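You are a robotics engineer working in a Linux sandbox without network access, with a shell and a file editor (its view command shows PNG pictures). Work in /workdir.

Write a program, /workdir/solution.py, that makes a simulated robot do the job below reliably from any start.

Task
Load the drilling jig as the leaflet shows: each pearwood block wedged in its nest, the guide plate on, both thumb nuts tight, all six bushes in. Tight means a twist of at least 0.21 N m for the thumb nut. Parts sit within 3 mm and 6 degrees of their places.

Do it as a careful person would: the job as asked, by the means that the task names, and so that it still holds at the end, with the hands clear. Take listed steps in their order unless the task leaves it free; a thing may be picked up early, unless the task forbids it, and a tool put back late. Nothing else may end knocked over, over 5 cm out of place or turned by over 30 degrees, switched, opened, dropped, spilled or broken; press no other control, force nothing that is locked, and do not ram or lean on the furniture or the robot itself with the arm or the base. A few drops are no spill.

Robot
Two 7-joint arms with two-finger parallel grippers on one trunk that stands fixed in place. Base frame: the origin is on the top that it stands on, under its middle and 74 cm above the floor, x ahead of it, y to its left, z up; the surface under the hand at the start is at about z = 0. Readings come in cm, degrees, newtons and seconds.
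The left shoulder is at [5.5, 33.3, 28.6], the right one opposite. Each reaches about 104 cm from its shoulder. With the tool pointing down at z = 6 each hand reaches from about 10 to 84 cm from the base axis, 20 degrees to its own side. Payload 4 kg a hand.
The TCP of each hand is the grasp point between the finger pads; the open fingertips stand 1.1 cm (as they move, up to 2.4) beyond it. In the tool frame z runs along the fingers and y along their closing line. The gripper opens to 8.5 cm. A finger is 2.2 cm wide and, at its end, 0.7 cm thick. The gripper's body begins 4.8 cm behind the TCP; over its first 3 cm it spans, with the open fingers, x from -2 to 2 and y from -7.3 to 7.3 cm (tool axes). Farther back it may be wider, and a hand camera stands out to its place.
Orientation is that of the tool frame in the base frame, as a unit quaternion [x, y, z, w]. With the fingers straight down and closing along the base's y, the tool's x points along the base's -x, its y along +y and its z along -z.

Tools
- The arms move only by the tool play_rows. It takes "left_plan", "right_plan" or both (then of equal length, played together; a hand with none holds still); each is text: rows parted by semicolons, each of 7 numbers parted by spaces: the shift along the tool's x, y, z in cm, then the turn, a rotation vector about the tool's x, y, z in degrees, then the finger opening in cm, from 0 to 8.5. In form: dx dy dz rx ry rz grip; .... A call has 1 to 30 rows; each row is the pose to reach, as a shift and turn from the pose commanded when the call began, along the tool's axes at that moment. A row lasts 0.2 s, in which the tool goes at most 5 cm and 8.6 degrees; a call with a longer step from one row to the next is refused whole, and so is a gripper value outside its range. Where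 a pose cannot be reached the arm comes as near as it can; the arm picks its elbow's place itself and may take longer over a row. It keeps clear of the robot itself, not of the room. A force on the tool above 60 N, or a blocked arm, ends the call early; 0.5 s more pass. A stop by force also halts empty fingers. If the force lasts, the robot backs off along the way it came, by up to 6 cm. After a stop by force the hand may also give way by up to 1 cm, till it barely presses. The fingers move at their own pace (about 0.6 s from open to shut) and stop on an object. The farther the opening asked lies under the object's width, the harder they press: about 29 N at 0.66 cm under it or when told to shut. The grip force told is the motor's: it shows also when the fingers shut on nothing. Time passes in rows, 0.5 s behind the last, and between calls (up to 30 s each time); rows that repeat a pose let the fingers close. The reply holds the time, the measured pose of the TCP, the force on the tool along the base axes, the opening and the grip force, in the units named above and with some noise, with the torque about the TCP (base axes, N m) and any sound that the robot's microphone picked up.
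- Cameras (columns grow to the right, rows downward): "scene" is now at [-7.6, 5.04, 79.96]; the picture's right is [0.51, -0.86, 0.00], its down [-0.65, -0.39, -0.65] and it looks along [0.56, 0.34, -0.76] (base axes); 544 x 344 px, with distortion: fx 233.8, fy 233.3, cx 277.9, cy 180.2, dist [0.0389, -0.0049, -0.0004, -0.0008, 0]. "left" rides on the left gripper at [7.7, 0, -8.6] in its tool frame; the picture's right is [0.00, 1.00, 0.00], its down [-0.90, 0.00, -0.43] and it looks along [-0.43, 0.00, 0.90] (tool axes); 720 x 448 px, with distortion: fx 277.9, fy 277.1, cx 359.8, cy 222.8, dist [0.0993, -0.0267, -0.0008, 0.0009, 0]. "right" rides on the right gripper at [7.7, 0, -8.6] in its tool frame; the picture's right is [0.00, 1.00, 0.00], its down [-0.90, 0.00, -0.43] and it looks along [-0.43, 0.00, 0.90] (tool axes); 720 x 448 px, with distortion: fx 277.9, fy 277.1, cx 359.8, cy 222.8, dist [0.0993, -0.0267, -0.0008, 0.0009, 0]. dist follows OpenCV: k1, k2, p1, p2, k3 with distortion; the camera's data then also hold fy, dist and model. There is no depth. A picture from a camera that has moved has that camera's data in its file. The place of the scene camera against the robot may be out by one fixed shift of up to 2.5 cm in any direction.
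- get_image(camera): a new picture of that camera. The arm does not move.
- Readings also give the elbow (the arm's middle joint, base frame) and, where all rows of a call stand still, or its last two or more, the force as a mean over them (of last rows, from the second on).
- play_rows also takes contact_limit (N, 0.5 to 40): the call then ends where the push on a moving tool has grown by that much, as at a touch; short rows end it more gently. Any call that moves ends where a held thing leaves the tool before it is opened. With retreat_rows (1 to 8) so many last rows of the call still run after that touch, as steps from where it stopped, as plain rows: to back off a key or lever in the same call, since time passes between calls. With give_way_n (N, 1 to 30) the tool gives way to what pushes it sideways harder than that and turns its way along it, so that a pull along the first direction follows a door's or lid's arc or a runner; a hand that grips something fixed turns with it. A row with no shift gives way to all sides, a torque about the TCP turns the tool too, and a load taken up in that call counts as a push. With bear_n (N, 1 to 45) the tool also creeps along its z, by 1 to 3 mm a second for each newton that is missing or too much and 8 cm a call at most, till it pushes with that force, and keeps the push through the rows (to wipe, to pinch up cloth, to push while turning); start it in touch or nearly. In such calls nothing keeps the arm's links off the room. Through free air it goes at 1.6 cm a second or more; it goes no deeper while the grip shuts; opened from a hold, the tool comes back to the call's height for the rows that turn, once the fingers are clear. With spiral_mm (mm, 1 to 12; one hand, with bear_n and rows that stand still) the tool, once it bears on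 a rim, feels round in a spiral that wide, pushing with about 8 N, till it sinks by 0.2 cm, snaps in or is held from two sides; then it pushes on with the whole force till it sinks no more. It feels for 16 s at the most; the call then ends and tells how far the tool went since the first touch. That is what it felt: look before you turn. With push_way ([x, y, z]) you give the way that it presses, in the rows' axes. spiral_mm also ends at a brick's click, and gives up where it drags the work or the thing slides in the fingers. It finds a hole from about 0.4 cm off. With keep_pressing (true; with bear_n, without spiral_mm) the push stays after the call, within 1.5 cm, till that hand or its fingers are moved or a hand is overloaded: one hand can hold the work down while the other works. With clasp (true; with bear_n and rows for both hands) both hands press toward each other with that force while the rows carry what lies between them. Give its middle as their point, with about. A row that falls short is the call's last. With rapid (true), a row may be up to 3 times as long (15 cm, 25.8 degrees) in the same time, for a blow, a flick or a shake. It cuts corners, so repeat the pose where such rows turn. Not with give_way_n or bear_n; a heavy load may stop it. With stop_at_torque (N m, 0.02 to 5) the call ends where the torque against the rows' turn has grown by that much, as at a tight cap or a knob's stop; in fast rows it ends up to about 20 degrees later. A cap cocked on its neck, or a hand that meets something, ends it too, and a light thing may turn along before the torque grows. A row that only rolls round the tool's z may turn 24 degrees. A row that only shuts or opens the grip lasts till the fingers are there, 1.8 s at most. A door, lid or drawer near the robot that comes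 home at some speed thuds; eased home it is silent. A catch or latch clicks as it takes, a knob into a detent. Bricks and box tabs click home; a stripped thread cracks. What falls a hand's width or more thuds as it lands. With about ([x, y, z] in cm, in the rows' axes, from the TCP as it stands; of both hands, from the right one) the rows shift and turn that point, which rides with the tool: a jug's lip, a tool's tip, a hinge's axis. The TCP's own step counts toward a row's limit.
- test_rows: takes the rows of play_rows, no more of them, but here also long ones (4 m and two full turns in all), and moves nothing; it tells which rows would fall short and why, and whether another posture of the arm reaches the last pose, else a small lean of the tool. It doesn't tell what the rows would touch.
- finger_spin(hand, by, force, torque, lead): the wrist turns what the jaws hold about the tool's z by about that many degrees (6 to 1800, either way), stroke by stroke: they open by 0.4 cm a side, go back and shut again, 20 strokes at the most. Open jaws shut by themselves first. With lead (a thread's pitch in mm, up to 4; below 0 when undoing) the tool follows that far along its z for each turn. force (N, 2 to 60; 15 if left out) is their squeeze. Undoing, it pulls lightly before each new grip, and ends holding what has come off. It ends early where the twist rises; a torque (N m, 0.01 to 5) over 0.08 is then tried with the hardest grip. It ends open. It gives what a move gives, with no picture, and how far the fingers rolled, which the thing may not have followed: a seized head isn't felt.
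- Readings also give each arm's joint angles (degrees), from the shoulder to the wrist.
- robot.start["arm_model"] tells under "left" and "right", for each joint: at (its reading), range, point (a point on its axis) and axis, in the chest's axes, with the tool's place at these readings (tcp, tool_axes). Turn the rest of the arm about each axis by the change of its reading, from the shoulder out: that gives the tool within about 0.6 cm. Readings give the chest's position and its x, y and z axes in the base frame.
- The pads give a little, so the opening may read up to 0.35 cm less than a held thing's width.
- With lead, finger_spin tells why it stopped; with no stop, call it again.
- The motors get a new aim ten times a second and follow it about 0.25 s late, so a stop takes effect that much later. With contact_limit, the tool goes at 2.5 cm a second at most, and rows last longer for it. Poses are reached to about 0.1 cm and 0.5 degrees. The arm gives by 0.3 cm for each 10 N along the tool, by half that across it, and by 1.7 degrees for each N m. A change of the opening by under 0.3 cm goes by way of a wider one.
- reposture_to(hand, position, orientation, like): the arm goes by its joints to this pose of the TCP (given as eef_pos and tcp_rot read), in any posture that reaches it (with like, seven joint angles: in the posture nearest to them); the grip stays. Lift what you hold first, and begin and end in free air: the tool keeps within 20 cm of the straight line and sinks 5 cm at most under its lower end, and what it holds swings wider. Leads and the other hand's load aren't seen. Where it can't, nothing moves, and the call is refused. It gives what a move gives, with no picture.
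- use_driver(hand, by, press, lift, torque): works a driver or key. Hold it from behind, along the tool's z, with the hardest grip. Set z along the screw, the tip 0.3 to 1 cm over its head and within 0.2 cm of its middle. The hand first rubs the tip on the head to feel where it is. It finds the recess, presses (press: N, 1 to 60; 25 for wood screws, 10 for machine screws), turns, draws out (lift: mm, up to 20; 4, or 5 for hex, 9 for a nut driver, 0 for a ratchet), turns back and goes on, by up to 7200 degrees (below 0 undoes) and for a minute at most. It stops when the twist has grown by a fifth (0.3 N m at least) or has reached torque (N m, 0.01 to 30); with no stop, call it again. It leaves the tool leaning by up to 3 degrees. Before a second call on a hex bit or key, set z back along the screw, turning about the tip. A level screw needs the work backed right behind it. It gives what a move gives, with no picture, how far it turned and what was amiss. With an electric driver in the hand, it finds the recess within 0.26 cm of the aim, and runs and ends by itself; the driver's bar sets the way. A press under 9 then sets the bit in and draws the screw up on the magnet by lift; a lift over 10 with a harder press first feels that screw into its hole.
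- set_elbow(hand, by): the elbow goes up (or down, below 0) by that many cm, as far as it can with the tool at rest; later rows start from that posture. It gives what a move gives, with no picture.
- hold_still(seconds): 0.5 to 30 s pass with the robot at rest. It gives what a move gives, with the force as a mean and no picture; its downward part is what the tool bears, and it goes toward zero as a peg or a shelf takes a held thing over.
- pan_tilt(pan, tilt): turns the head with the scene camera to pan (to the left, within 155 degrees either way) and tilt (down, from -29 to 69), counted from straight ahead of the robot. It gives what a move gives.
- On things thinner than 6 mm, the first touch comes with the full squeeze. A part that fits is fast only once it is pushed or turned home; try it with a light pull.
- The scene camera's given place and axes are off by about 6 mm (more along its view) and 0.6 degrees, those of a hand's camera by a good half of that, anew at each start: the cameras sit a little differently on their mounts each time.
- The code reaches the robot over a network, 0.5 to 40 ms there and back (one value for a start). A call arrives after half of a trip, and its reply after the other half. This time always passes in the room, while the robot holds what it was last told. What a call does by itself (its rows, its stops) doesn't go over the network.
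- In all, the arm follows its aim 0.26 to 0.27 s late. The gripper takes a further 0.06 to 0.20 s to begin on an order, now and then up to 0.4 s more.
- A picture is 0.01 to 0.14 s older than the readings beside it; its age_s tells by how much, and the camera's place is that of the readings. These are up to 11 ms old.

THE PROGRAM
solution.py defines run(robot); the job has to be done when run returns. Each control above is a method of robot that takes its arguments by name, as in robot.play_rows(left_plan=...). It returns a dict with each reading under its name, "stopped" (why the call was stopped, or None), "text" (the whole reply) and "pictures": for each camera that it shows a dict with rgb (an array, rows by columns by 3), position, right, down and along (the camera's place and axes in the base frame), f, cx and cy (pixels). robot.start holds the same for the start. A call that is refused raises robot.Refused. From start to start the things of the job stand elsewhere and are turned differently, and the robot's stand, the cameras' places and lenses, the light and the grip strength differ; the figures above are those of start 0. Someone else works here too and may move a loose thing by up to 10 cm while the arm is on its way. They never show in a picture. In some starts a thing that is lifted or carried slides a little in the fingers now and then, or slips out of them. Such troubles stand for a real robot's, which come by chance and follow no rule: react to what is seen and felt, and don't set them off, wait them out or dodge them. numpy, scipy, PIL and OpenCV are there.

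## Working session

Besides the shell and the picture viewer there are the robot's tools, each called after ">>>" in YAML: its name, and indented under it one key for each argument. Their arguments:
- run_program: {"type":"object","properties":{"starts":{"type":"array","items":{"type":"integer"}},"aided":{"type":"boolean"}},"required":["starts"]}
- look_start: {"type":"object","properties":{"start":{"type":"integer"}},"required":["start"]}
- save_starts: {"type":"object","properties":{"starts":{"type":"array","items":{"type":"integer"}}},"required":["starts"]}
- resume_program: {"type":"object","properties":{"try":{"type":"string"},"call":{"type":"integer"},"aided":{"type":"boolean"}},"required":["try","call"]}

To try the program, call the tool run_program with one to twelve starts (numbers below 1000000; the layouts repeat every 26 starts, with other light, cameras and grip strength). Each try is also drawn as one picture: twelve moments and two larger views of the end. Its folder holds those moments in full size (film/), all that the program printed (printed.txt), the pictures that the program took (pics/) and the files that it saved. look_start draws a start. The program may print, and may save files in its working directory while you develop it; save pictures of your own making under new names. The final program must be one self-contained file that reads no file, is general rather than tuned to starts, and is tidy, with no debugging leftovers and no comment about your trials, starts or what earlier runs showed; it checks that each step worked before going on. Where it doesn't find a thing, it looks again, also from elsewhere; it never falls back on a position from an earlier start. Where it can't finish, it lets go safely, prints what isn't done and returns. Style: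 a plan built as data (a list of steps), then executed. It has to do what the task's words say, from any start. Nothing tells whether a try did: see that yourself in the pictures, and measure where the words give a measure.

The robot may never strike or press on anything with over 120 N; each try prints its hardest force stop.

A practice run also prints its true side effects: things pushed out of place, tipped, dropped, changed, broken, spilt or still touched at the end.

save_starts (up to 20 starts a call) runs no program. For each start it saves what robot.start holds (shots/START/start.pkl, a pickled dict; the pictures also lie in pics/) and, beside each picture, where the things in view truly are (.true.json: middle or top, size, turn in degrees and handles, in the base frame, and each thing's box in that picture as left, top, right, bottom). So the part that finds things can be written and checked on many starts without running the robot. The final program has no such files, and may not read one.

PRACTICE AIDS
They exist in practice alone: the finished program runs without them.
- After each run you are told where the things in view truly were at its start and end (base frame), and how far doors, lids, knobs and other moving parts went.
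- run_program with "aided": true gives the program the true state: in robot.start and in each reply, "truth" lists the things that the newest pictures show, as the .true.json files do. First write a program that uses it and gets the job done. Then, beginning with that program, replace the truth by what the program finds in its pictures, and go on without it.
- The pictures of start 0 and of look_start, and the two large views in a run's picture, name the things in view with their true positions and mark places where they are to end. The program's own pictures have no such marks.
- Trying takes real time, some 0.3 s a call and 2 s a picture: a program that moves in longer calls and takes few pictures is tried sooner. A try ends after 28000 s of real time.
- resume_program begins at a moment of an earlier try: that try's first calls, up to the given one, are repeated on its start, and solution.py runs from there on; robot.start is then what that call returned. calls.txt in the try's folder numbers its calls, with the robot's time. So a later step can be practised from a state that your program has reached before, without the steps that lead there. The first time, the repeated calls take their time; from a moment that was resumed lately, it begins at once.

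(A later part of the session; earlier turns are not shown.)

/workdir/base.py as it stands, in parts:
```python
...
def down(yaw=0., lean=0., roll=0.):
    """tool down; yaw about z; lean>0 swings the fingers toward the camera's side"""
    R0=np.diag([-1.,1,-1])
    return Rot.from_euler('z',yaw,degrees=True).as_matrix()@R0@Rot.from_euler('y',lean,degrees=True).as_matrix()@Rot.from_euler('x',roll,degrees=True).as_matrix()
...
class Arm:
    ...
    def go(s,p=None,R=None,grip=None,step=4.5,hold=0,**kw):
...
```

>>> run_program:
  starts: [8]
  aided: true

```text
start 8: the program ran to its end; ended at 149 s after 115 calls; force stops 1, the hardest at 60 N; side effects: none; picture: runs/005_start8/film.png
truly, at the start (base frame, cm): pearwood block middle [11.4, 63.7, 2.3], turned -21.0 degrees; locking wedge middle [40.0, 86.8, 2.0], turned 1.0 degrees; pearwood block middle [7.1, 70.6, 1.3], turned 50.0 degrees; locking wedge middle [29.0, 68.5, 2.0], turned 77.0 degrees; pearwood block middle [36.5, 95.5, 1.3], turned -89.0 degrees; locking wedge middle [20.8, 74.6, 2.0], turned -108.0 degrees; pearwood block middle [24.2, 68.1, 2.3], turned -60.0 degrees; locking wedge middle [44.8, 57.9, 2.0], turned -82.0 degrees; guide plate middle [22.1, 46.0, 1.7], turned -90.0 degrees; small drill bush middle [23.0, 27.0, 1.1], turned 148.0 degrees; small drill bush middle [31.9, 32.4, 1.9], turned -164.0 degrees; small drill bush middle [18.3, 21.5, 1.1], turned -30.0 degrees; small drill bush middle [44.0, 50.2, 1.1], turned 106.0 degrees; large drill bush middle [43.2, 35.1, 1.1], turned 56.0 degrees; large drill bush middle [44.4, 28.5, 1.1], turned 132.0 degrees; thumb nut middle [31.4, 23.6, 2.1], turned -104.0 degrees
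truly, at the end (base frame, cm): pearwood block middle [11.4, 63.7, 2.3], turned -21.0 degrees; locking wedge middle [40.0, 86.8, 2.0], turned 1.0 degrees; pearwood block middle [7.1, 70.6, 1.3], turned 50.0 degrees; locking wedge middle [29.0, 68.5, 2.0], turned 77.0 degrees; pearwood block middle [36.5, 95.5, 1.3], turned -89.0 degrees; locking wedge middle [20.8, 74.6, 2.0], turned -108.0 degrees; pearwood block middle [24.2, 68.1, 2.3], turned -60.0 degrees; locking wedge middle [44.9, 57.8, 2.0], turned -52.0 degrees; guide plate middle [22.1, 46.0, 1.7], turned -90.0 degrees; small drill bush middle [23.0, 27.0, 1.1], turned 148.0 degrees; small drill bush middle [31.9, 32.4, 1.9], turned -164.0 degrees; small drill bush middle [18.3, 21.5, 1.1], turned -30.0 degrees; small drill bush middle [44.2, 50.0, 1.1], turned 105.0 degrees; large drill bush middle [43.3, 35.1, 1.1], turned 55.0 degrees; large drill bush middle [44.4, 28.5, 1.1], turned 132.0 degrees; thumb nut middle [31.4, 23.6, 2.1], turned -112.0 degrees
 -0.6, -0.1] 0.0 26.7
STOP stopped in row 3 (left hand): the force on the tool passed its limit at 60 N (the readings are from after the stop); the commanded pose is now the measured one
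above [0. 0. 0.] [0. 0. 0.] [17.3, 67.2, 87.1, 76.1, -68.0, 91.3, -99.9] [-3.4, -1.1, 3.6] 4.17 0.3
at [-0.1  -0.02 -0.05] [ 0.11 -0.02  0.34] [10.6, 69.8, 83.2, 106.6, -73.8, 77.4, -65.6] [-0.8, 0.3, 0.7] 3.89 0.1
shut [-0.1  -0.02 -0.06] [ 0.11 -0.02  0.34] [10.6, 69.8, 83.2, 106.6, -73.8, 77.4, -65.6] [0.2, -0.2, -0.5] 2.58 35.8
lift [ 0.07 -0.18 -0.04] [-0.   -0.    0.34] [13.5, 54.5, 98.1, 92.3, -55.4, 94.2, -75.8] [-0.1, -0.3, 0.2] 2.58 36.0
down [ 0.06 -0.12 -0.06] [0.11 0.12 0.38] [9.5, 67.0, 79.0, 104.4, -69.5, 74.4, -98.5] [1.3, -0.1, 1.4] 2.58 36.0
above [-0.07  0.02 -0.13] [0.11 0.34 0.57] [20.7, 64.6, 80.5, 112.8, -68.8, 72.2, -94.0] [0.1, -0.7, 0.3] 3.13 0.2
at [-0.04 -0.04 -0.17] [0.11 0.34 0.57] [20.1, 66.3, 78.2, 113.5, -71.5, 70.5, -92.9] [1.0, -0.5, -0.1] 3.13 0.1
shut [-0.04 -0.04 -0.16] [0.11 0.34 0.57] [20.1, 66.3, 78.2, 113.5, -71.5, 70.5, -92.9] [-0.3, 0.2, 0.2] 1.52 36.2
lift [-0.12 -0.2   0.06] [0.11 0.23 0.34] [26.6, 48.8, 97.1, 98.9, -48.2, 89.4, -105.6] [0.4, -0.1, -0.6] 1.52 36.2
down [ 0.09 -0.19  0.04] [0.23 0.11 0.34] [19.9, 64.4, 76.3, 113.6, -70.3, 68.2, -93.6] [0.3, 0.5, 0.6] 1.52 36.3
above [ 0.   -0.03 -0.09] [-0.    0.32  0.49] [36.9, 46.7, 60.8, 121.1, -57.2, 49.0, -30.8] [-0.4, 0.4, 0.3] 4.51 0.0
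at [ 0.05 -0.09 -0.08] [-0.    0.32  0.49] [35.2, 48.8, 57.9, 121.5, -60.6, 46.8, -28.5] [0.1, -0.6, 0.8] 4.51 0.0
shut [ 0.06 -0.1  -0.08] [-0.    0.32  0.49] [35.2, 48.8, 57.9, 121.5, -60.6, 46.9, -28.5] [-0.3, 0.9, 0.4] 2.88 36.7
lift [ 0.06 -0.07 -0.05] [-0.    0.32  0.49] [52.6, 30.1, 82.9, 106.1, -31.2, 72.8, -51.0] [-0.3, 0.1, -0.9] 2.88 35.6
down [ 0.1  -0.18 -0.1 ] [-0.    0.16  0.49] [35.8, 49.3, 58.8, 121.5, -61.3, 47.6, -28.0] [0.0, 0.5, 0.3] 2.88 35.5
above [ 0.21 -0.3  -0.15] [-0.16 -0.    0.16] [67.6, 41.2, 68.8, 138.8, -62.9, 43.7, -40.4] [-0.2, 0.0, -0.6] 4.33 0.0
at [ 0.2 -0.2  0.1] [-0.16 -0.    0.08] [65.1, 44.2, 65.9, 139.7, -68.9, 43.1, -35.1] [0.8, 0.8, 3.7] 4.37 0.1
shut [ 0.25 -0.18  0.28] [-0.16 -0.    0.16] [65.3, 44.0, 66.2, 139.6, -68.3, 43.3, -35.6] [-0.3, -0.6, 12.1] 2.61 36.0
lift [ 0.2  -0.27  0.17] [-0.16  0.16  0.08] [98.8, 29.6, 110.5, 121.1, -29.0, 72.6, -66.1] [-0.6, -0.3, -1.0] 2.61 35.7
down [ 0.08 -0.17  0.3 ] [0.   0.   0.49] [66.1, 44.7, 67.5, 139.8, -68.7, 44.3, -35.3] [-1.9, 0.7, 10.4] 2.61 36.3
```

```bash
cd /workdir; head -c 6000 runs/005_start8/printed.txt | cut -c1-200 | head -60; python3 -c "
import pickle,cv2,numpy as np
o=pickle.load(open('runs/005_start8/out.pkl','rb'))
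d={n:list(r['pictures'].values())[0]['rgb'][...,::-1] for n,r,l in o}
print(list(d))
ims=[d[n] for n in ['grip8.5','grip2','side2','cam']]
cv2.imwrite('v/a.png',np.vstack([np.hstack(ims[:2]),np.hstack(ims[2:])]))
ims=[d[n] for n in ['wedge0','small0','large0','nut90']]
cv2.imwrite('v/b.png',np.vstack([np.hstack(ims[:2]),np.hstack(ims[2:])]))
"
```

```text
a [-0.08  0.24 -0.08] [ 0.    0.   -0.11] [21.2, 24.9, 60.3, 124.0, -30.0, 47.1, -121.9] [-0.7, 0.6, -0.4] 8.51 0.1
hold [-0.08  0.23 -0.08] [-0.   -0.11 -0.11] [21.2, 24.9, 60.3, 124.0, -30.0, 47.0, -121.9] [-0.3, -0.1, -0.1] 8.51 0.0
hold [-0.08  0.24 -0.09] [-0.   -0.11 -0.11] [21.2, 24.9, 60.3, 124.0, -30.0, 47.0, -121.9] [-0.7, 0.1, -0.1] 8.51 0.0
hold [-0.08  0.24 -0.08] [-0.   -0.11 -0.11] [21.2, 24.9, 60.3, 124.0, -30.0, 47.0, -121.9] [-0.3, 0.3, -0.4] 8.51 0.0
hold3 [-0.08  0.23 -0.08] [-0.   -0.11 -0.11] [21.2, 24.9, 60.3, 124.0, -30.0, 47.0, -121.9] [-0.5, -0.1, 0.0] 8.51 0.1
step [-0.06  0.19 -0.08] [-0.   -0.11 -0.11] [21.4, 25.0, 60.2, 123.9, -30.1, 47.1, -122.0] [-0.1, -0.2, -0.9] 8.51 0.1
step [-0.02  0.12 -0.11] [-0.   -0.11 -0.11] [21.4, 25.1, 60.2, 123.9, -30.1, 47.1, -122.1] [0.6, -0.8, 0.6] 8.51 0.0
step [0.03 0.07 0.01] [-0.   -0.11 -0.11] [21.7, 25.0, 60.3, 123.7, -30.0, 47.3, -122.4] [-0.3, 0.1, 1.1] 8.51 0.1
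step [-0.02  0.1  -0.12] [ 0.11 -0.11 -0.11] [21.5, 25.2, 60.2, 123.8, -30.2, 47.2, -122.2] [0.0, -0.8, -0.5] 8.51 0.0
step [0.01 0.02 0.  ] [-0.   -0.11 -0.11] [21.8, 25.1, 60.3, 123.6, -30.0, 47.4, -122.5] [-0.5, -0.4, -0.2] 8.51 0.1
step [-0.05  0.03 -0.02] [-0.   -0.11 -0.11] [21.7, 25.1, 60.3, 123.6, -30.1, 47.3, -122.5] [-0.4, -0.2, -0.4] 8.51 0.1
back [ 0.    0.03 -0.02] [-0.   -0.11 -0.11] [21.7, 25.1, 60.3, 123.6, -30.1, 47.3, -122.5] [0.3, 0.3, 0.2] 8.51 0.0
back [ 0.05  0.03 -0.02] [-0.   -0.11 -0.11] [21.7, 25.1, 60.3, 123.6, -30.1, 47.3, -122.5] [0.3, 0.9, -0.2] 8.51 0.1
back [-0.04  0.   -0.01] [-0.   -0.11 -0.11] [21.8, 24.9, 60.4, 123.9, -30.0, 47.2, -122.5] [-0.2, 0.2, 0.2] 8.51 0.1
back [ 0.01  0.   -0.01] [-0.   -0.11 -0.11] [21.8, 24.9, 60.4, 123.9, -30.0, 47.2, -122.5] [0.6, -0.4, -0.3] 8.51 0.0
back [ 0.06  0.   -0.01] [-0.   -0.11 -0.11] [21.8, 24.9, 60.4, 123.9, -30.0, 47.2, -122.5] [-0.9, -0.3, 0.0] 8.51 0.1
back [-0.02 -0.04 -0.03] [ 0.11 -0.11 -0.11] [21.9, 24.8, 60.5, 124.1, -29.9, 47.0, -122.5] [0.6, 0.7, 0.4] 8.51 0.0
clock: 24.5
left_eef_pos: [35.98, 45.96, 13.97]
left_tcp_rot: [0.001, 1.0, 0.0, 0.001]
left_contact_force: [-0.2, 0.0, -1.0]
left_wrist_torque: [-0.01, 0.01, -0.01]
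left_opening: 8.51
left_gripper_force: 0.0
left_joint angles: [21.9, 24.8, 60.5, 124.1, -29.9, 47.1, -122.5]
left_elbow: [23.08, 26.99, 66.55]
right_eef_pos: [35.96, -4.93, 26.99]
right_tcp_rot: [0.499, 0.5, 0.502, -0.499]
right_contact_force: [-0.4, 0.5, 0.4]
right_wrist_torque: [-0.01, -0.01, 0.0]
right_opening: 8.54
right_gripper_force: 0.2
right_joint angles: [134.9, -61.1, 128.3, 135.9, -75.3, 46.9, 173.1]
right_elbow: [33.04, -57.79, 49.12]
chest position: [-0.01, -0.0, 28.58]
chest axes: [[1.0, 0.0, 0.0], [0.0, 1.0, 0.0], [0.0, 0.0, 1.0]]
head pan, tilt: [56.8, 52.1]
g [ 0.01 -0.09 -0.01] [-0.24  0.08 -0.  ] [56.7, 6.7, 41.3, 114.3, -5.3, 60.8, -103.0] [-0.3, -0.4, -0.6] 8.51 0.0
g [ 0.01 -0.09 -0.01] [-0.24  0.08 -0.  ] [56.7, 6.7, 41.3, 114.3, -5.3, 60.8, -103.0] [-0.4, -0.5, 0.6] 4.5 0.1
g [ 0.01 -0.08 -0.01] [-0.24  0.08 -0.  ] [56.7, 6.7, 41.3, 114.3, -5.3, 60.8, -103.0] [-0.3, 0.4, 0.1] 2.05 0.0
g [ 0.01 -0.09 -0.01] [-0.24  0.08 -0.  ] [56.7, 6.7, 41.3, 114.3, -5.3, 60.8, -103.0] [-0.3, -0.6, -0.1] 0.0 26.7
STOP stopped in row 3 (left hand): the force on the tool passed its limit at 60 N (the readings are from after the stop); the commanded pose is now the measured one
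above [0. 0. 0.] [0. 0. 0.] [17.3, 67.2, 87.1, 76.1, -68.0, 91.3, -99.9] [-3.4, -1.1, 3.6] 4.17 0.3
at [-0.1  -0.02 -0.05] [ 0.11 -0.02  0.34] [10.6, 69.8, 83.2, 106.6, -73.8, 77.4, -65.6] [-0.8, 0.3, 0.7] 3.89 0.1
shut [-0.1  -0.02 -0.06] [ 0.11 -0.02  0.34] [10.6, 69.8, 83.2, 106.6, -73.8, 77.4, -65.6] [0.2, -0.2, -0.5] 2.58 35.8
lift [ 0.07 -0.18 -0.04] [-0.   -0.    0.34] [13.5, 54.5, 98.1, 92.3, -55.4, 94.2, -75.8] [-0.1, -0.3, 0.2] 2.58 36.0
down [ 0.06 -0.12 -0.06] [0.11 0.12 0.38] [9.5, 67.0, 79.0, 104.4, -69.5, 74.4, -98.5] [1.3, -0.1, 1.4] 2.58 36.0
above [-0.07  0.02 -0.13] [0.11 0.34 0.57] [20.7, 64.6, 80.5, 112.8, -68.8, 72.2, -94.0] [0.1, -0.7, 0.3] 3.13 0.2
at [-0.04 -0.04 -0.17] [0.11 0.34 0.57] [20.1, 66.3, 78.2, 113.5, -71.5, 70.5, -92.9] [1.0, -0.5, -0.1] 3.13 0.1
shut [-0.04 -0.04 -0.16] [0.11 0.34 0.57] [20.1, 66.3, 78.2, 113.5, -71.5, 70.5, -92.9] [-0.3, 0.2, 0.2] 1.52 36.2
lift [-0.12 -0.2   0.06] [0.11 0.23 0.34] [26.6, 48.8, 97.1, 98.9, -48.2, 89.4, -105.6] [0.4, -0.1, -0.6] 1.52 36.2
down [ 0.09 -0.19  0.04] [0.23 0.11 0.34] [19.9, 64.4, 76.3, 113.6, -70.3, 68.2, -93.6] [0.3, 0.5, 0.6] 1.52 36.3
above [ 0.   -0.03 -0.09] [-0.    0.32  0.49] [36.9, 46.7, 60.8, 121.1, -57.2, 49.0, -30.8] [-0.4, 0.4, 0.3] 4.51 0.0
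at [ 0.05 -0.09 -0.08] [-0.    0.32  0.49] [35.2, 48.8, 57.9, 121.5, -60.6, 46.8, -28.5] [0.1, -0.6, 0.8] 4.51 0.0
shut [ 0.06 -0.1  -0.08] [-0.    0.32  0.49] [35.2, 48.8, 57.9, 121.5, -60.6, 46.9, -28.5] [-0.3, 0.9, 0.4] 2.88 36.7
lift [ 0.06 -0.07 -0.05] [-0.    0.32  0.49] [52.6, 30.1, 82.9, 106.1, -31.2, 72.8, -51.0] [-0.3, 0.1, -0.9] 2.88 35.6
down [ 0.1  -0.18 -0.1 ] [-0.    0.16  0.49] [35.8, 49.3, 58.8, 121.5, -61.3, 47.6, -28.0] [0.0, 0.5, 0.3] 2.88 35.5
above [ 0.21 -0.3  -0.15] [-0.16 -0.    0.16] [67.6, 41.2, 68.8, 138.8, -62.9, 43.7, -40.4] [-0.2, 0.0, -0.6] 4.33 0.0
at [ 0.2 -0.2  0.1] [-0.16 -0.    0.08] [65.1, 44.2, 65.9, 139.7, -68.9, 43.1, -35.1] [0.8, 0.8, 3.7] 4.37 0.1
shut [ 0.25 -0.18  0.28] [-0.16 -0.    0.16] [65.3, 44.0, 66.2, 139.6, -68.3, 43.3, -35.6] [-0.3, -0.6, 12.1] 2.61 36.0
['grip8.5', 'own8.5', 'grip4.5', 'own4.5', 'grip2', 'own2', 'grip0', 'own0', 'side85', 'side2', 'cam', 'wedge_own0', 'wedge_own', 'wedge0', 'wedge90', 'small_own0', 'small_own', 'small0', 'small90', 'large_own0', 'large_own', 'large0', 'large90', 'nut_own0', 'nut_own', 'nut0', 'nut90']
```

View /workdir/v/a.png

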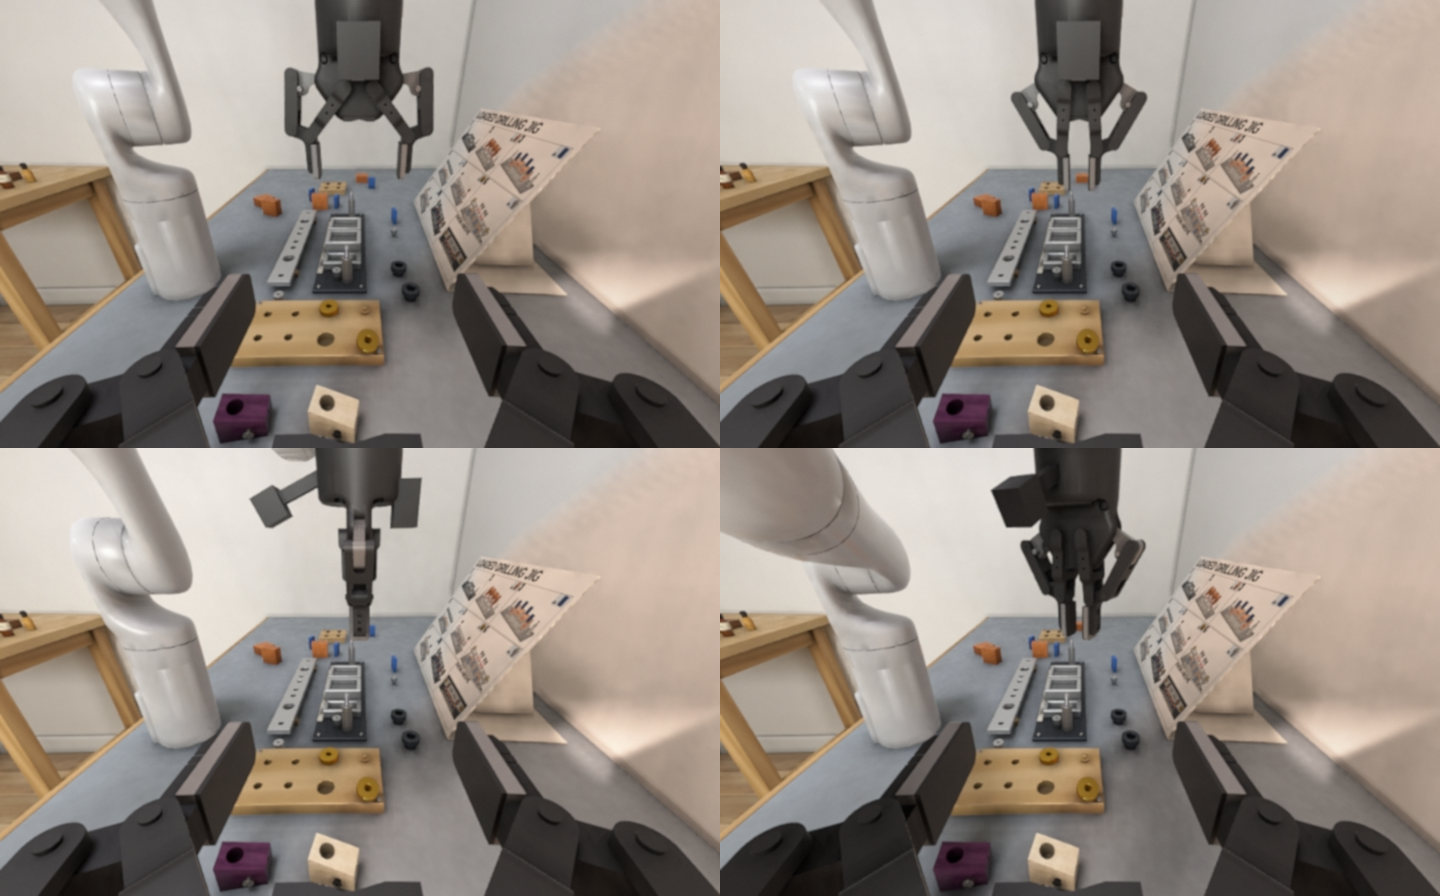

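View /workdir/v/b.png

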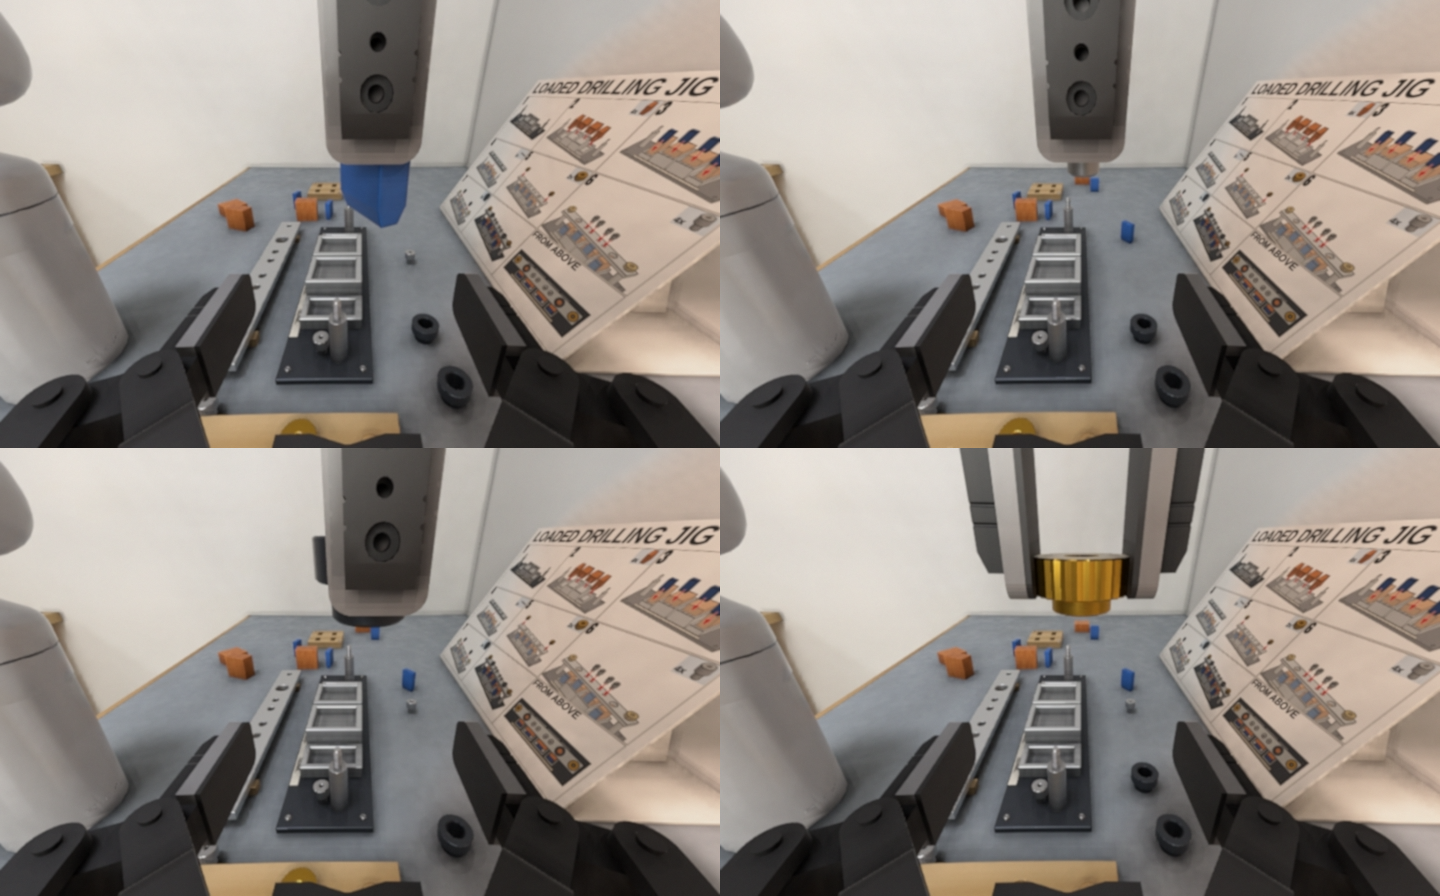

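```bash
cd /workdir; python3 -c "
import pickle,cv2,numpy as np
o=pickle.load(open('runs/005_start8/out.pkl','rb'))
d={n:list(r['pictures'].values())[0]['rgb'][...,::-1] for n,r,l in o}
z=lambda n,x,y,w=90,k=2:cv2.resize(d[n][y-w:y+w,x-w:x+w],None,fx=k,fy=k,interpolation=cv2.INTER_CUBIC)
a=np.hstack([z(n,362,140) for n in ['wedge90','small90','large90','nut90']])
b=np.hstack([z(n,360,300) for n in ['wedge_own','small_own','large_own','nut_own']])
c=np.hstack([z(n,360,300) for n in ['own0','small_own0','large_own0','nut_own0']])
cv2.imwrite('v/a.png',np.vstack([a,b,c]))
for n,r,l in o:
  if n.endswith('90') or n in('grip8.5','side2','side85','grip2'):print(n,l['left_eef_pos'],l['left_tcp_rot'],l['left_opening'],{k:v for k,v in r['pictures']['right'].items() if k in('position','right','along')})
"; sed -n 38,60p runs/005_start8/calls.txt | tr '\n' ';'
```

```text
grip8.5 [36.01, 21.91, 23.99] [0.707, 0.707, -0.002, 0.001] 8.51 {'position': array([35.86, -8.69, 31.8 ]), 'right': array([ 1.0e+00,  2.3e-03, -2.0e-04]), 'along': array([-0.0022,  0.9023, -0.4312])}
grip2 [36.01, 21.92, 23.99] [0.707, 0.707, -0.002, 0.001] 2.05 {'position': array([35.86, -8.68, 31.8 ]), 'right': array([ 1.0e+00,  2.3e-03, -1.0e-04]), 'along': array([-0.0022,  0.9022, -0.4312])}
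side85 [36.04, 22.06, 24.03] [-0.001, 1.0, 0.0, 0.0] 8.54 {'position': array([35.86, -8.68, 31.8 ]), 'right': array([ 1.0e+00,  2.4e-03, -2.0e-04]), 'along': array([-0.0023,  0.9023, -0.4312])}
side2 [36.04, 22.06, 24.02] [-0.001, 1.0, 0.0, 0.0] 2.02 {'position': array([35.86, -8.68, 31.8 ]), 'right': array([ 1.0e+00,  2.3e-03, -1.0e-04]), 'along': array([-0.0022,  0.9022, -0.4312])}
wedge90 [36.3, 19.73, 26.93] [0.703, 0.711, -0.001, -0.003] 2.58 {'position': array([35.72, 11.26, 26.08]), 'right': array([1.e+00, 2.e-03, 2.e-04]), 'along': array([-0.0017,  0.9024, -0.4308])}
small90 [36.31, 19.83, 26.91] [0.703, 0.711, -0.002, -0.002] 1.52 {'position': array([35.84, 11.13, 26.16]), 'right': array([ 1.    ,  0.0025, -0.    ]), 'along': array([-0.0023,  0.9022, -0.4313])}
large90 [36.27, 19.78, 26.87] [0.704, 0.71, -0.001, -0.001] 2.88 {'position': array([35.69, 11.27, 26.08]), 'right': array([1.0e+00, 2.3e-03, 1.0e-04]), 'along': array([-0.002 ,  0.9023, -0.4312])}
nut90 [36.19, 19.76, 26.93] [0.705, 0.71, 0.0, -0.001] 2.61 {'position': array([35.85, 11.25, 26.07]), 'right': array([1.0e+00, 2.3e-03, 2.0e-04]), 'along': array([-0.002 ,  0.9023, -0.4311])}
38 43.5 s get_image;39 44.3 s play_rows;40 45.0 s play_rows;41 47.8 s play_rows;42 48.8 s play_rows;43 54.0 s play_rows;44 54.9 s play_rows;45 54.9 s get_image;46 56.5 s play_rows;47 59.1 s play_rows;48 59.1 s get_image;49 61.5 s play_rows;50 61.5 s get_image;51 64.6 s play_rows;52 64.6 s get_image;53 66.2 s play_rows;54 69.1 s play_rows;55 70.4 s play_rows;56 71.5 s play_rows;57 72.7 s play_rows;58 73.4 s play_rows;59 75.1 s play_rows;60 76.2 s play_rows;
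```

View /workdir/v/a.png

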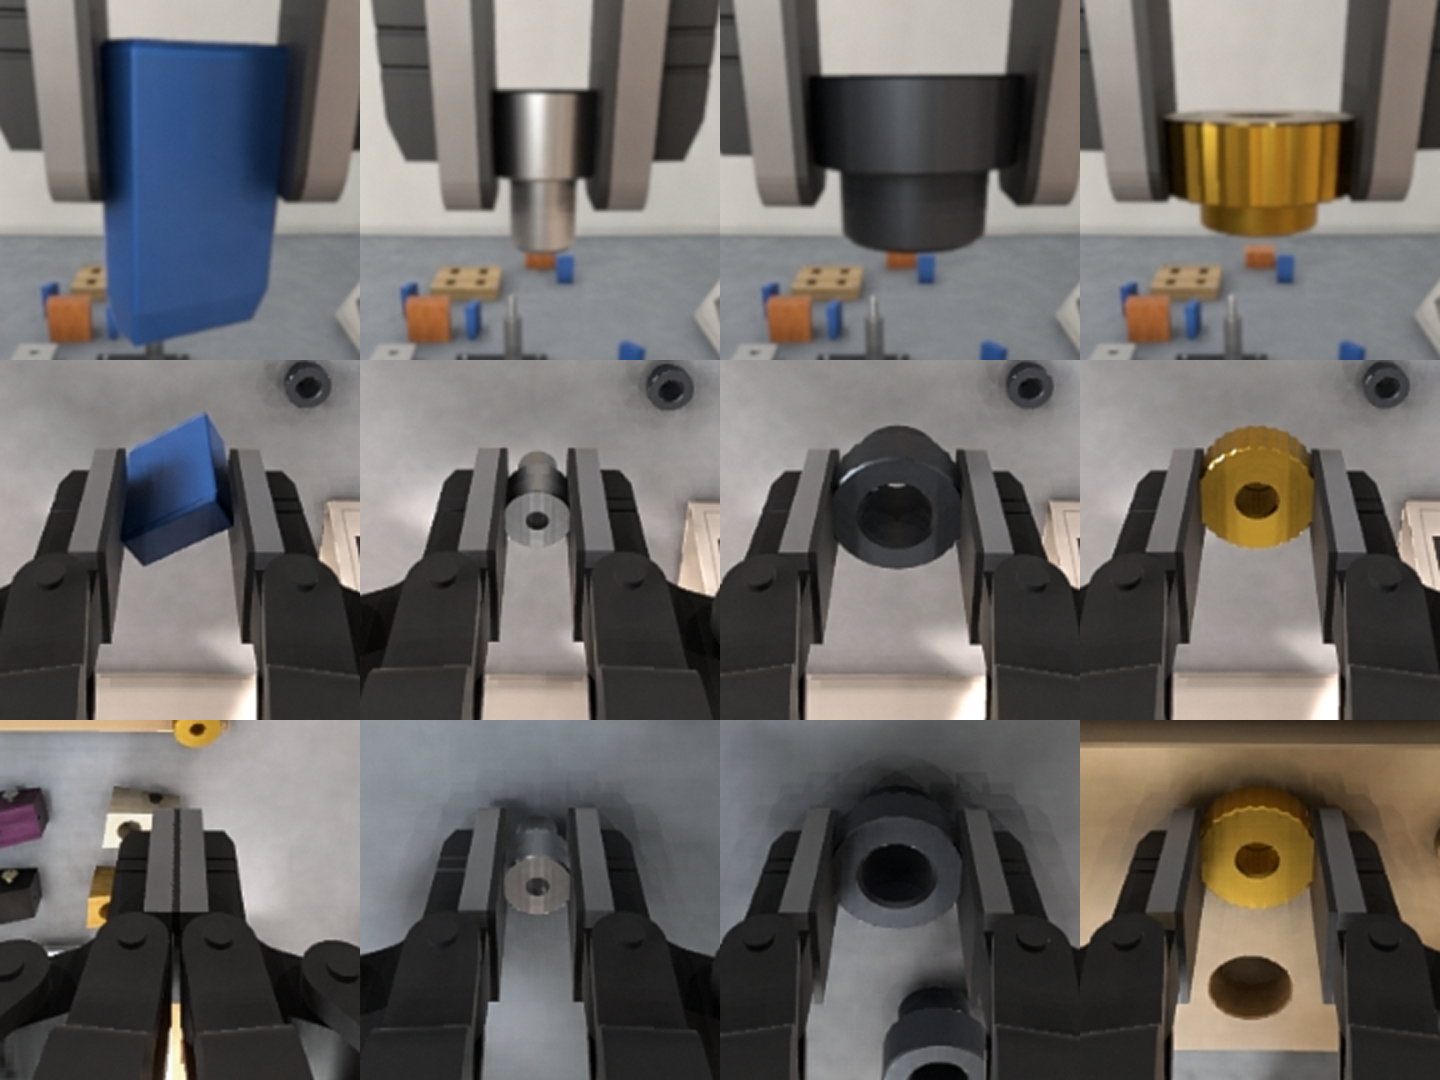

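```bash
cd /workdir; cat >> base.py <<'E'
def pose(yaw,lean=0.,roll=0.): return down(yaw,lean,roll)
def rows_to(A,p,R):
    return ' '.join('%.3f'%v for v in [*(A.cR.T@(np.array(p)-A.cp)),*Rot.from_matrix(A.cR.T@R).as_rotvec(degrees=True),A.grip])
E
cat > ex3.py <<'E'
def run(robot):
    L=Arm(robot,'left');Rr=Arm(robot,'right')
    def err(t):
        print(t,np.round(L.p-L.cp,2),np.round(Rot.from_matrix(L.R@L.cR.T).as_rotvec(degrees=True),2),L.rep['left_joint angles'],L.rep['left_elbow'],[l for l in L.rep['text'].split('\n') if not l.startswith(('left_','right_','chest','head','clock'))])
    Rr.go([32,-35,35])
    L.go([L.p[0],L.p[1],36]);err('s')
    L.go([30,60,20],down(-90));err('s')
    for y in (-180,-270,-300,-180,-90,-40,-180):
        L.go([33,50,16],down(y));err(y)
    for p,y in (([40,15,16],-200),([8,5,16],-270),([35,33,16],-180),([20,60,16],-120),([38,95,10],-120),([33,50,16],-180)):
        L.go(p,down(y));err(p)
    # reach near the foot
    for r in (8,10,13,17,21):
      for az in (80,0,-60,-95):
        for rel,lean in ((0,35),(0,25),(30,40),(150,-35),(-150,-35)):
            p=np.array([6+r*np.cos(np.radians(az)),33+r*np.sin(np.radians(az)),3.5])
            if r not in (8,13) or az not in (80,-95):continue
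            R=down(az-180+rel,-lean)
            mid=np.array([6+32*np.cos(np.radians(az)),33+32*np.sin(np.radians(az)),16])
            t=robot.test_rows(left_plan=';'.join([rows_to(L,[35,33+az/8,16],down(-180+az/4)),rows_to(L,mid,down(az-180)),rows_to(L,mid,R),rows_to(L,p,R)]))
            print(r,az,rel,lean,np.round(R[:,2],2),t['text'][:400])
    print(t.keys())
E
cat base.py ex3.py > solution.py
```

```text
(no output)
```

>>> run_program:
  starts: [8]

```text
start 8: the program ran to its end; ended at 44 s after 36 calls; force stops 0; side effects: none; picture: runs/006_start8/film.png
truly, at the start (base frame, cm): pearwood block middle [11.4, 63.7, 2.3], turned -21.0 degrees; locking wedge middle [40.0, 86.8, 2.0], turned 1.0 degrees; pearwood block middle [7.1, 70.6, 1.3], turned 50.0 degrees; locking wedge middle [29.0, 68.5, 2.0], turned 77.0 degrees; pearwood block middle [36.5, 95.5, 1.3], turned -89.0 degrees; locking wedge middle [20.8, 74.6, 2.0], turned -108.0 degrees; pearwood block middle [24.2, 68.1, 2.3], turned -60.0 degrees; locking wedge middle [44.8, 57.9, 2.0], turned -82.0 degrees; guide plate middle [22.1, 46.0, 1.7], turned -90.0 degrees; small drill bush middle [23.0, 27.0, 1.1], turned 148.0 degrees; small drill bush middle [31.9, 32.4, 1.9], turned -164.0 degrees; small drill bush middle [18.3, 21.5, 1.1], turned -30.0 degrees; small drill bush middle [44.0, 50.2, 1.1], turned 106.0 degrees; large drill bush middle [43.2, 35.1, 1.1], turned 56.0 degrees; large drill bush middle [44.4, 28.5, 1.1], turned 132.0 degrees; thumb nut middle [31.4, 23.6, 2.1], turned -104.0 degrees
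truly, at the end (base frame, cm): pearwood block middle [11.4, 63.7, 2.3], turned -21.0 degrees; locking wedge middle [40.0, 86.8, 2.0], turned 1.0 degrees; pearwood block middle [7.1, 70.6, 1.3], turned 50.0 degrees; locking wedge middle [29.0, 68.5, 2.0], turned 77.0 degrees; pearwood block middle [36.5, 95.5, 1.3], turned -89.0 degrees; locking wedge middle [20.8, 74.6, 2.0], turned -108.0 degrees; locking wedge middle [44.8, 57.9, 2.0], turned -82.0 degrees; guide plate middle [22.1, 46.0, 1.7], turned -90.0 degrees; small drill bush middle [23.0, 27.0, 1.1], turned 148.0 degrees; small drill bush middle [31.9, 32.4, 1.9], turned -164.0 degrees; small drill bush middle [18.3, 21.5, 1.1], turned -30.0 degrees; small drill bush middle [44.0, 50.2, 1.1], turned 106.0 degrees; large drill bush middle [43.2, 35.1, 1.1], turned 56.0 degrees; large drill bush middle [44.4, 28.5, 1.1], turned 132.0 degrees; thumb nut middle [31.4, 23.6, 2.1], turned -104.0 degrees; thumb nut middle [37.0, 17.1, 2.8], turned -97.0 degrees
0.05  0.57 -0.82] left hand would fall short: row 2, 3, 4 (row 2: the arm would meet the robot's body; short by 3.5 cm and 6.0 degrees; another posture of the arm reaches the last pose)
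8 -95 0 25 [ 0.04  0.42 -0.91] left hand would fall short: row 2, 3, 4 (row 2: the arm would meet the robot's body; short by 3.5 cm and 6.0 degrees; no clear posture reaches the last pose from here; it does with the tool turned by [11.0, 9.0, 4.0] degrees about the base axes)
8 -95 30 40 [-0.27  0.58 -0.77] left hand would fall short: row 2, 3, 4 (row 2: the arm would meet the robot's body; short by 3.5 cm and 6.0 degrees; another posture of the arm reaches the last pose)
8 -95 150 -35 [ 0.33  0.47 -0.82] left hand would fall short: row 2, 3, 4 (row 2: the arm would meet the robot's body; short by 3.5 cm and 6.0 degrees; another posture of the arm reaches the last pose)
8 -95 -150 -35 [-0.24  0.52 -0.82] left hand would fall short: row 2, 3, 4 (row 2: the arm would meet the robot's body; short by 3.5 cm and 6.0 degrees; another posture of the arm reaches the last pose)
13 80 0 35 [-0.1  -0.56 -0.82] every row is in reach
13 80 0 25 [-0.07 -0.42 -0.91] every row is in reach
13 80 30 40 [ 0.22 -0.6  -0.77] every row is in reach
13 80 150 -35 [-0.37 -0.44 -0.82] every row is in reach
13 80 -150 -35 [ 0.2  -0.54 -0.82] every row is in reach
13 -95 0 35 [ 0.05  0.57 -0.82] left hand would fall short: row 2, 3, 4 (row 2: the arm would meet the robot's body; short by 3.5 cm and 6.0 degrees; another posture of the arm reaches the last pose)
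13 -95 0 25 [ 0.04  0.42 -0.91] left hand would fall short: row 2, 3, 4 (row 2: the arm would meet the robot's body; short by 3.5 cm and 6.0 degrees; another posture of the arm reaches the last pose)
13 -95 30 40 [-0.27  0.58 -0.77] left hand would fall short: row 2, 3, 4 (row 2: the arm would meet the robot's body; short by 3.5 cm and 6.0 degrees; another posture of the arm reaches the last pose)
13 -95 150 -35 [ 0.33  0.47 -0.82] left hand would fall short: row 2, 3, 4 (row 2: the arm would meet the robot's body; short by 3.5 cm and 6.0 degrees; no clear posture reaches the last pose from here; it does with the tool turned by [7.0, 10.0, 9.0] degrees about the base axes)
13 -95 -150 -35 [-0.24  0.52 -0.82] left hand would fall short: row 2, 3, 4 (row 2: the arm would meet the robot's body; short by 3.5 cm and 6.0 degrees; another posture of the arm reaches the last pose)
dict_keys(['stopped', 'text', 'left hand would fall short', 'pictures'])
```

```bash
cd /workdir; cat $(ls -d runs/* | tail -1)/printed.txt | cut -c1-420
```

```text
s [-0.15  0.01  0.09] [ 0.11 -0.11  0.  ] [28.8, 19.2, 69.2, 84.6, -17.9, 88.2, -140.2] [18.93, 26.99, 68.32] ["left joints allow a turn about the tool's z of: [330.0, -70.0]"]
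s [-0.03 -0.02  0.  ] [-0.16 -0.    0.  ] [-17.9, 16.4, 38.7, 112.1, -12.4, 55.7, -27.5] [17.42, 37.42, 68.51] ["left joints allow a turn about the tool's z of: [220.0, -210.0]"]
-180 [-0.03  0.02  0.02] [ 0.34  0.11 -0.34] [-18.6, 13.6, 16.2, 122.6, -4.8, 44.3, 38.1] [15.69, 36.84, 69.31] ["left joints allow a turn about the tool's z of: [230.0, -290.0]"]
-270 [-0.02  0.08  0.07] [ 0.24  0.08 -0.08] [-33.9, 13.6, -1.8, 121.9, 0.9, 44.4, 121.6] [14.29, 38.82, 69.57] ["left joints allow a turn about the tool's z of: [140.0, -360.0]"]
-300 [-0.02 -0.01  0.08] [ 0.21 -0.14  0.  ] [-38.9, 13.8, -7.9, 121.9, 2.9, 44.2, 149.2] [13.36, 39.43, 69.46] ["left joints allow a turn about the tool's z of: [110.0, -360.0]"]
-180 [-0.02 -0.05  0.03] [-0.    0.11  0.34] [-20.1, 13.6, 14.7, 122.4, -4.9, 44.6, 37.7] [15.34, 36.77, 69.31] ["left joints allow a turn about the tool's z of: [230.0, -290.0]"]
-90 [-0.01 -0.02  0.05] [-0.16  0.    0.16] [-3.6, 14.9, 35.1, 122.9, -12.0, 45.5, -43.7] [16.95, 34.36, 68.97] ["left joints allow a turn about the tool's z of: [320.0, -200.0]"]
-40 [-0.08  0.03  0.03] [ 0.07 -0.15  0.27] [5.3, 16.4, 46.8, 123.5, -16.7, 46.1, -88.3] [18.26, 32.6, 68.55] ["left joints allow a turn about the tool's z of: [360.0, -150.0]"]
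-180 [-0.01  0.04  0.08] [ 0.11  0.11 -0.11] [-19.7, 13.6, 15.2, 122.4, -4.9, 44.6, 38.1] [15.23, 37.01, 69.63] ["left joints allow a turn about the tool's z of: [230.0, -290.0]"]
[40, 15, 16] [-0.14 -0.13  0.09] [ 0.13  0.09 -0.04] [25.4, 21.0, -3.4, 110.6, 1.7, 48.6, -9.8] [19.76, 27.11, 67.85] ["left joints allow a turn about the tool's z of: [250.0, -240.0]"]
[8, 5, 16] [-0.04 -0.14  0.07] [-0.08 -0.08  0.16] [57.7, 11.8, -32.3, 127.1, 9.2, 43.2, -6.4] [11.0, 26.67, 69.74] ["left joints allow a turn about the tool's z of: [260.0, -180.0]"]
[35, 33, 16] [-0.05 -0.04 -0.04] [-0.23 -0.11  0.  ] [10.3, 10.2, 12.2, 127.2, -3.4, 42.8, 4.3] [13.37, 32.25, 69.87] ["left joints allow a turn about the tool's z of: [180.0, -270.0]"]
[20, 60, 16] [ 0.14 -0.23 -0.22] [-0.1  -0.06 -0.1 ] [-29.8, 13.7, 39.2, 125.8, -12.5, 44.4, 17.3] [14.9, 38.81, 69.37] ["left joints allow a turn about the tool's z of: [170.0, -270.0]"]
[38, 95, 10] [-0.05  0.19 -0.15] [-0.11  0.2  -0.16] [-56.0, 68.2, 30.6, 30.9, -28.3, 85.0, 11.3] [27.61, 65.93, 43.58] ["left joints allow a turn about the tool's z of: [170.0, -190.0]"]
[33, 50, 16] [-0.01 -0.25 -0.04] [ 0.23 -0.23  0.23] [-15.4, 13.5, 20.0, 123.1, -6.6, 44.1, 39.3] [15.48, 36.3, 69.17] ["left joints allow a turn about the tool's z of: [230.0, -290.0]"]
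8 80 0 35 [-0.1  -0.56 -0.82] every row is in reach
8 80 0 25 [-0.07 -0.42 -0.91] left hand would fall short: row 4 (row 4: joint 4 at its end (1 is at the shoulder); short by 3.2 cm and 0.0 degrees; no clear posture reaches the last pose from here; it does with the tool turned by [-12.0, -8.0, 4.0] degrees about the base axes)
8 80 30 40 [ 0.22 -0.6  -0.77] left hand would fall short: row 4 (row 4: the arm would meet the robot's body; short by 0.4 cm and 0.0 degrees; no clear posture reaches the last pose from here; it does with the tool turned by [-4.0, 11.0, -10.0] degrees about the base axes)
8 80 150 -35 [-0.37 -0.44 -0.82] left hand would fall short: row 4 (row 4: the arm would meet the robot's body; short by 0.9 cm and 0.0 degrees; no clear posture reaches the last pose from here; it does with the tool turned by [-8.0, -9.0, 9.0] degrees about the base axes)
8 80 -150 -35 [ 0.2  -0.54 -0.82] left hand would fall short: row 4 (row 4: the arm would meet the robot's body; short by 0.6 cm and 0.0 degrees; no clear posture reaches the last pose from here; it does with the tool turned by [-13.0, 5.0, -6.0] degrees about the base axes)
8 -95 0 35 [ 0.05  0.57 -0.82] left hand would fall short: row 2, 3, 4 (row 2: the arm would meet the robot's body; short by 3.5 cm and 6.0 degrees; another posture of the arm reaches the last pose)
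8 -95 0 25 [ 0.04  0.42 -0.91] left hand would fall short: row 2, 3, 4 (row 2: the arm would meet the robot's body; short by 3.5 cm and 6.0 degrees; no clear posture reaches the last pose from here; it does with the tool turned by [11.0, 9.0, 4.0] degrees about the base axes)
8 -95 30 40 [-0.27  0.58 -0.77] left hand would fall short: row 2, 3, 4 (row 2: the arm would meet the robot's body; short by 3.5 cm and 6.0 degrees; another posture of the arm reaches the last pose)
8 -95 150 -35 [ 0.33  0.47 -0.82] left hand would fall short: row 2, 3, 4 (row 2: the arm would meet the robot's body; short by 3.5 cm and 6.0 degrees; another posture of the arm reaches the last pose)
8 -95 -150 -35 [-0.24  0.52 -0.82] left hand would fall short: row 2, 3, 4 (row 2: the arm would meet the robot's body; short by 3.5 cm and 6.0 degrees; another posture of the arm reaches the last pose)
13 80 0 35 [-0.1  -0.56 -0.82] every row is in reach
13 80 0 25 [-0.07 -0.42 -0.91] every row is in reach
13 80 30 40 [ 0.22 -0.6  -0.77] every row is in reach
13 80 150 -35 [-0.37 -0.44 -0.82] every row is in reach
13 80 -150 -35 [ 0.2  -0.54 -0.82] every row is in reach
13 -95 0 35 [ 0.05  0.57 -0.82] left hand would fall short: row 2, 3, 4 (row 2: the arm would meet the robot's body; short by 3.5 cm and 6.0 degrees; another posture of the arm reaches the last pose)
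13 -95 0 25 [ 0.04  0.42 -0.91] left hand would fall short: row 2, 3, 4 (row 2: the arm would meet the robot's body; short by 3.5 cm and 6.0 degrees; another posture of the arm reaches the last pose)
13 -95 30 40 [-0.27  0.58 -0.77] left hand would fall short: row 2, 3, 4 (row 2: the arm would meet the robot's body; short by 3.5 cm and 6.0 degrees; another posture of the arm reaches the last pose)
13 -95 150 -35 [ 0.33  0.47 -0.82] left hand would fall short: row 2, 3, 4 (row 2: the arm would meet the robot's body; short by 3.5 cm and 6.0 degrees; no clear posture reaches the last pose from here; it does with the tool turned by [7.0, 10.0, 9.0] degrees about the base axes)
13 -95 -150 -35 [-0.24  0.52 -0.82] left hand would fall short: row 2, 3, 4 (row 2: the arm would meet the robot's body; short by 3.5 cm and 6.0 degrees; another posture of the arm reaches the last pose)
dict_keys(['stopped', 'text', 'left hand would fall short', 'pictures'])
```

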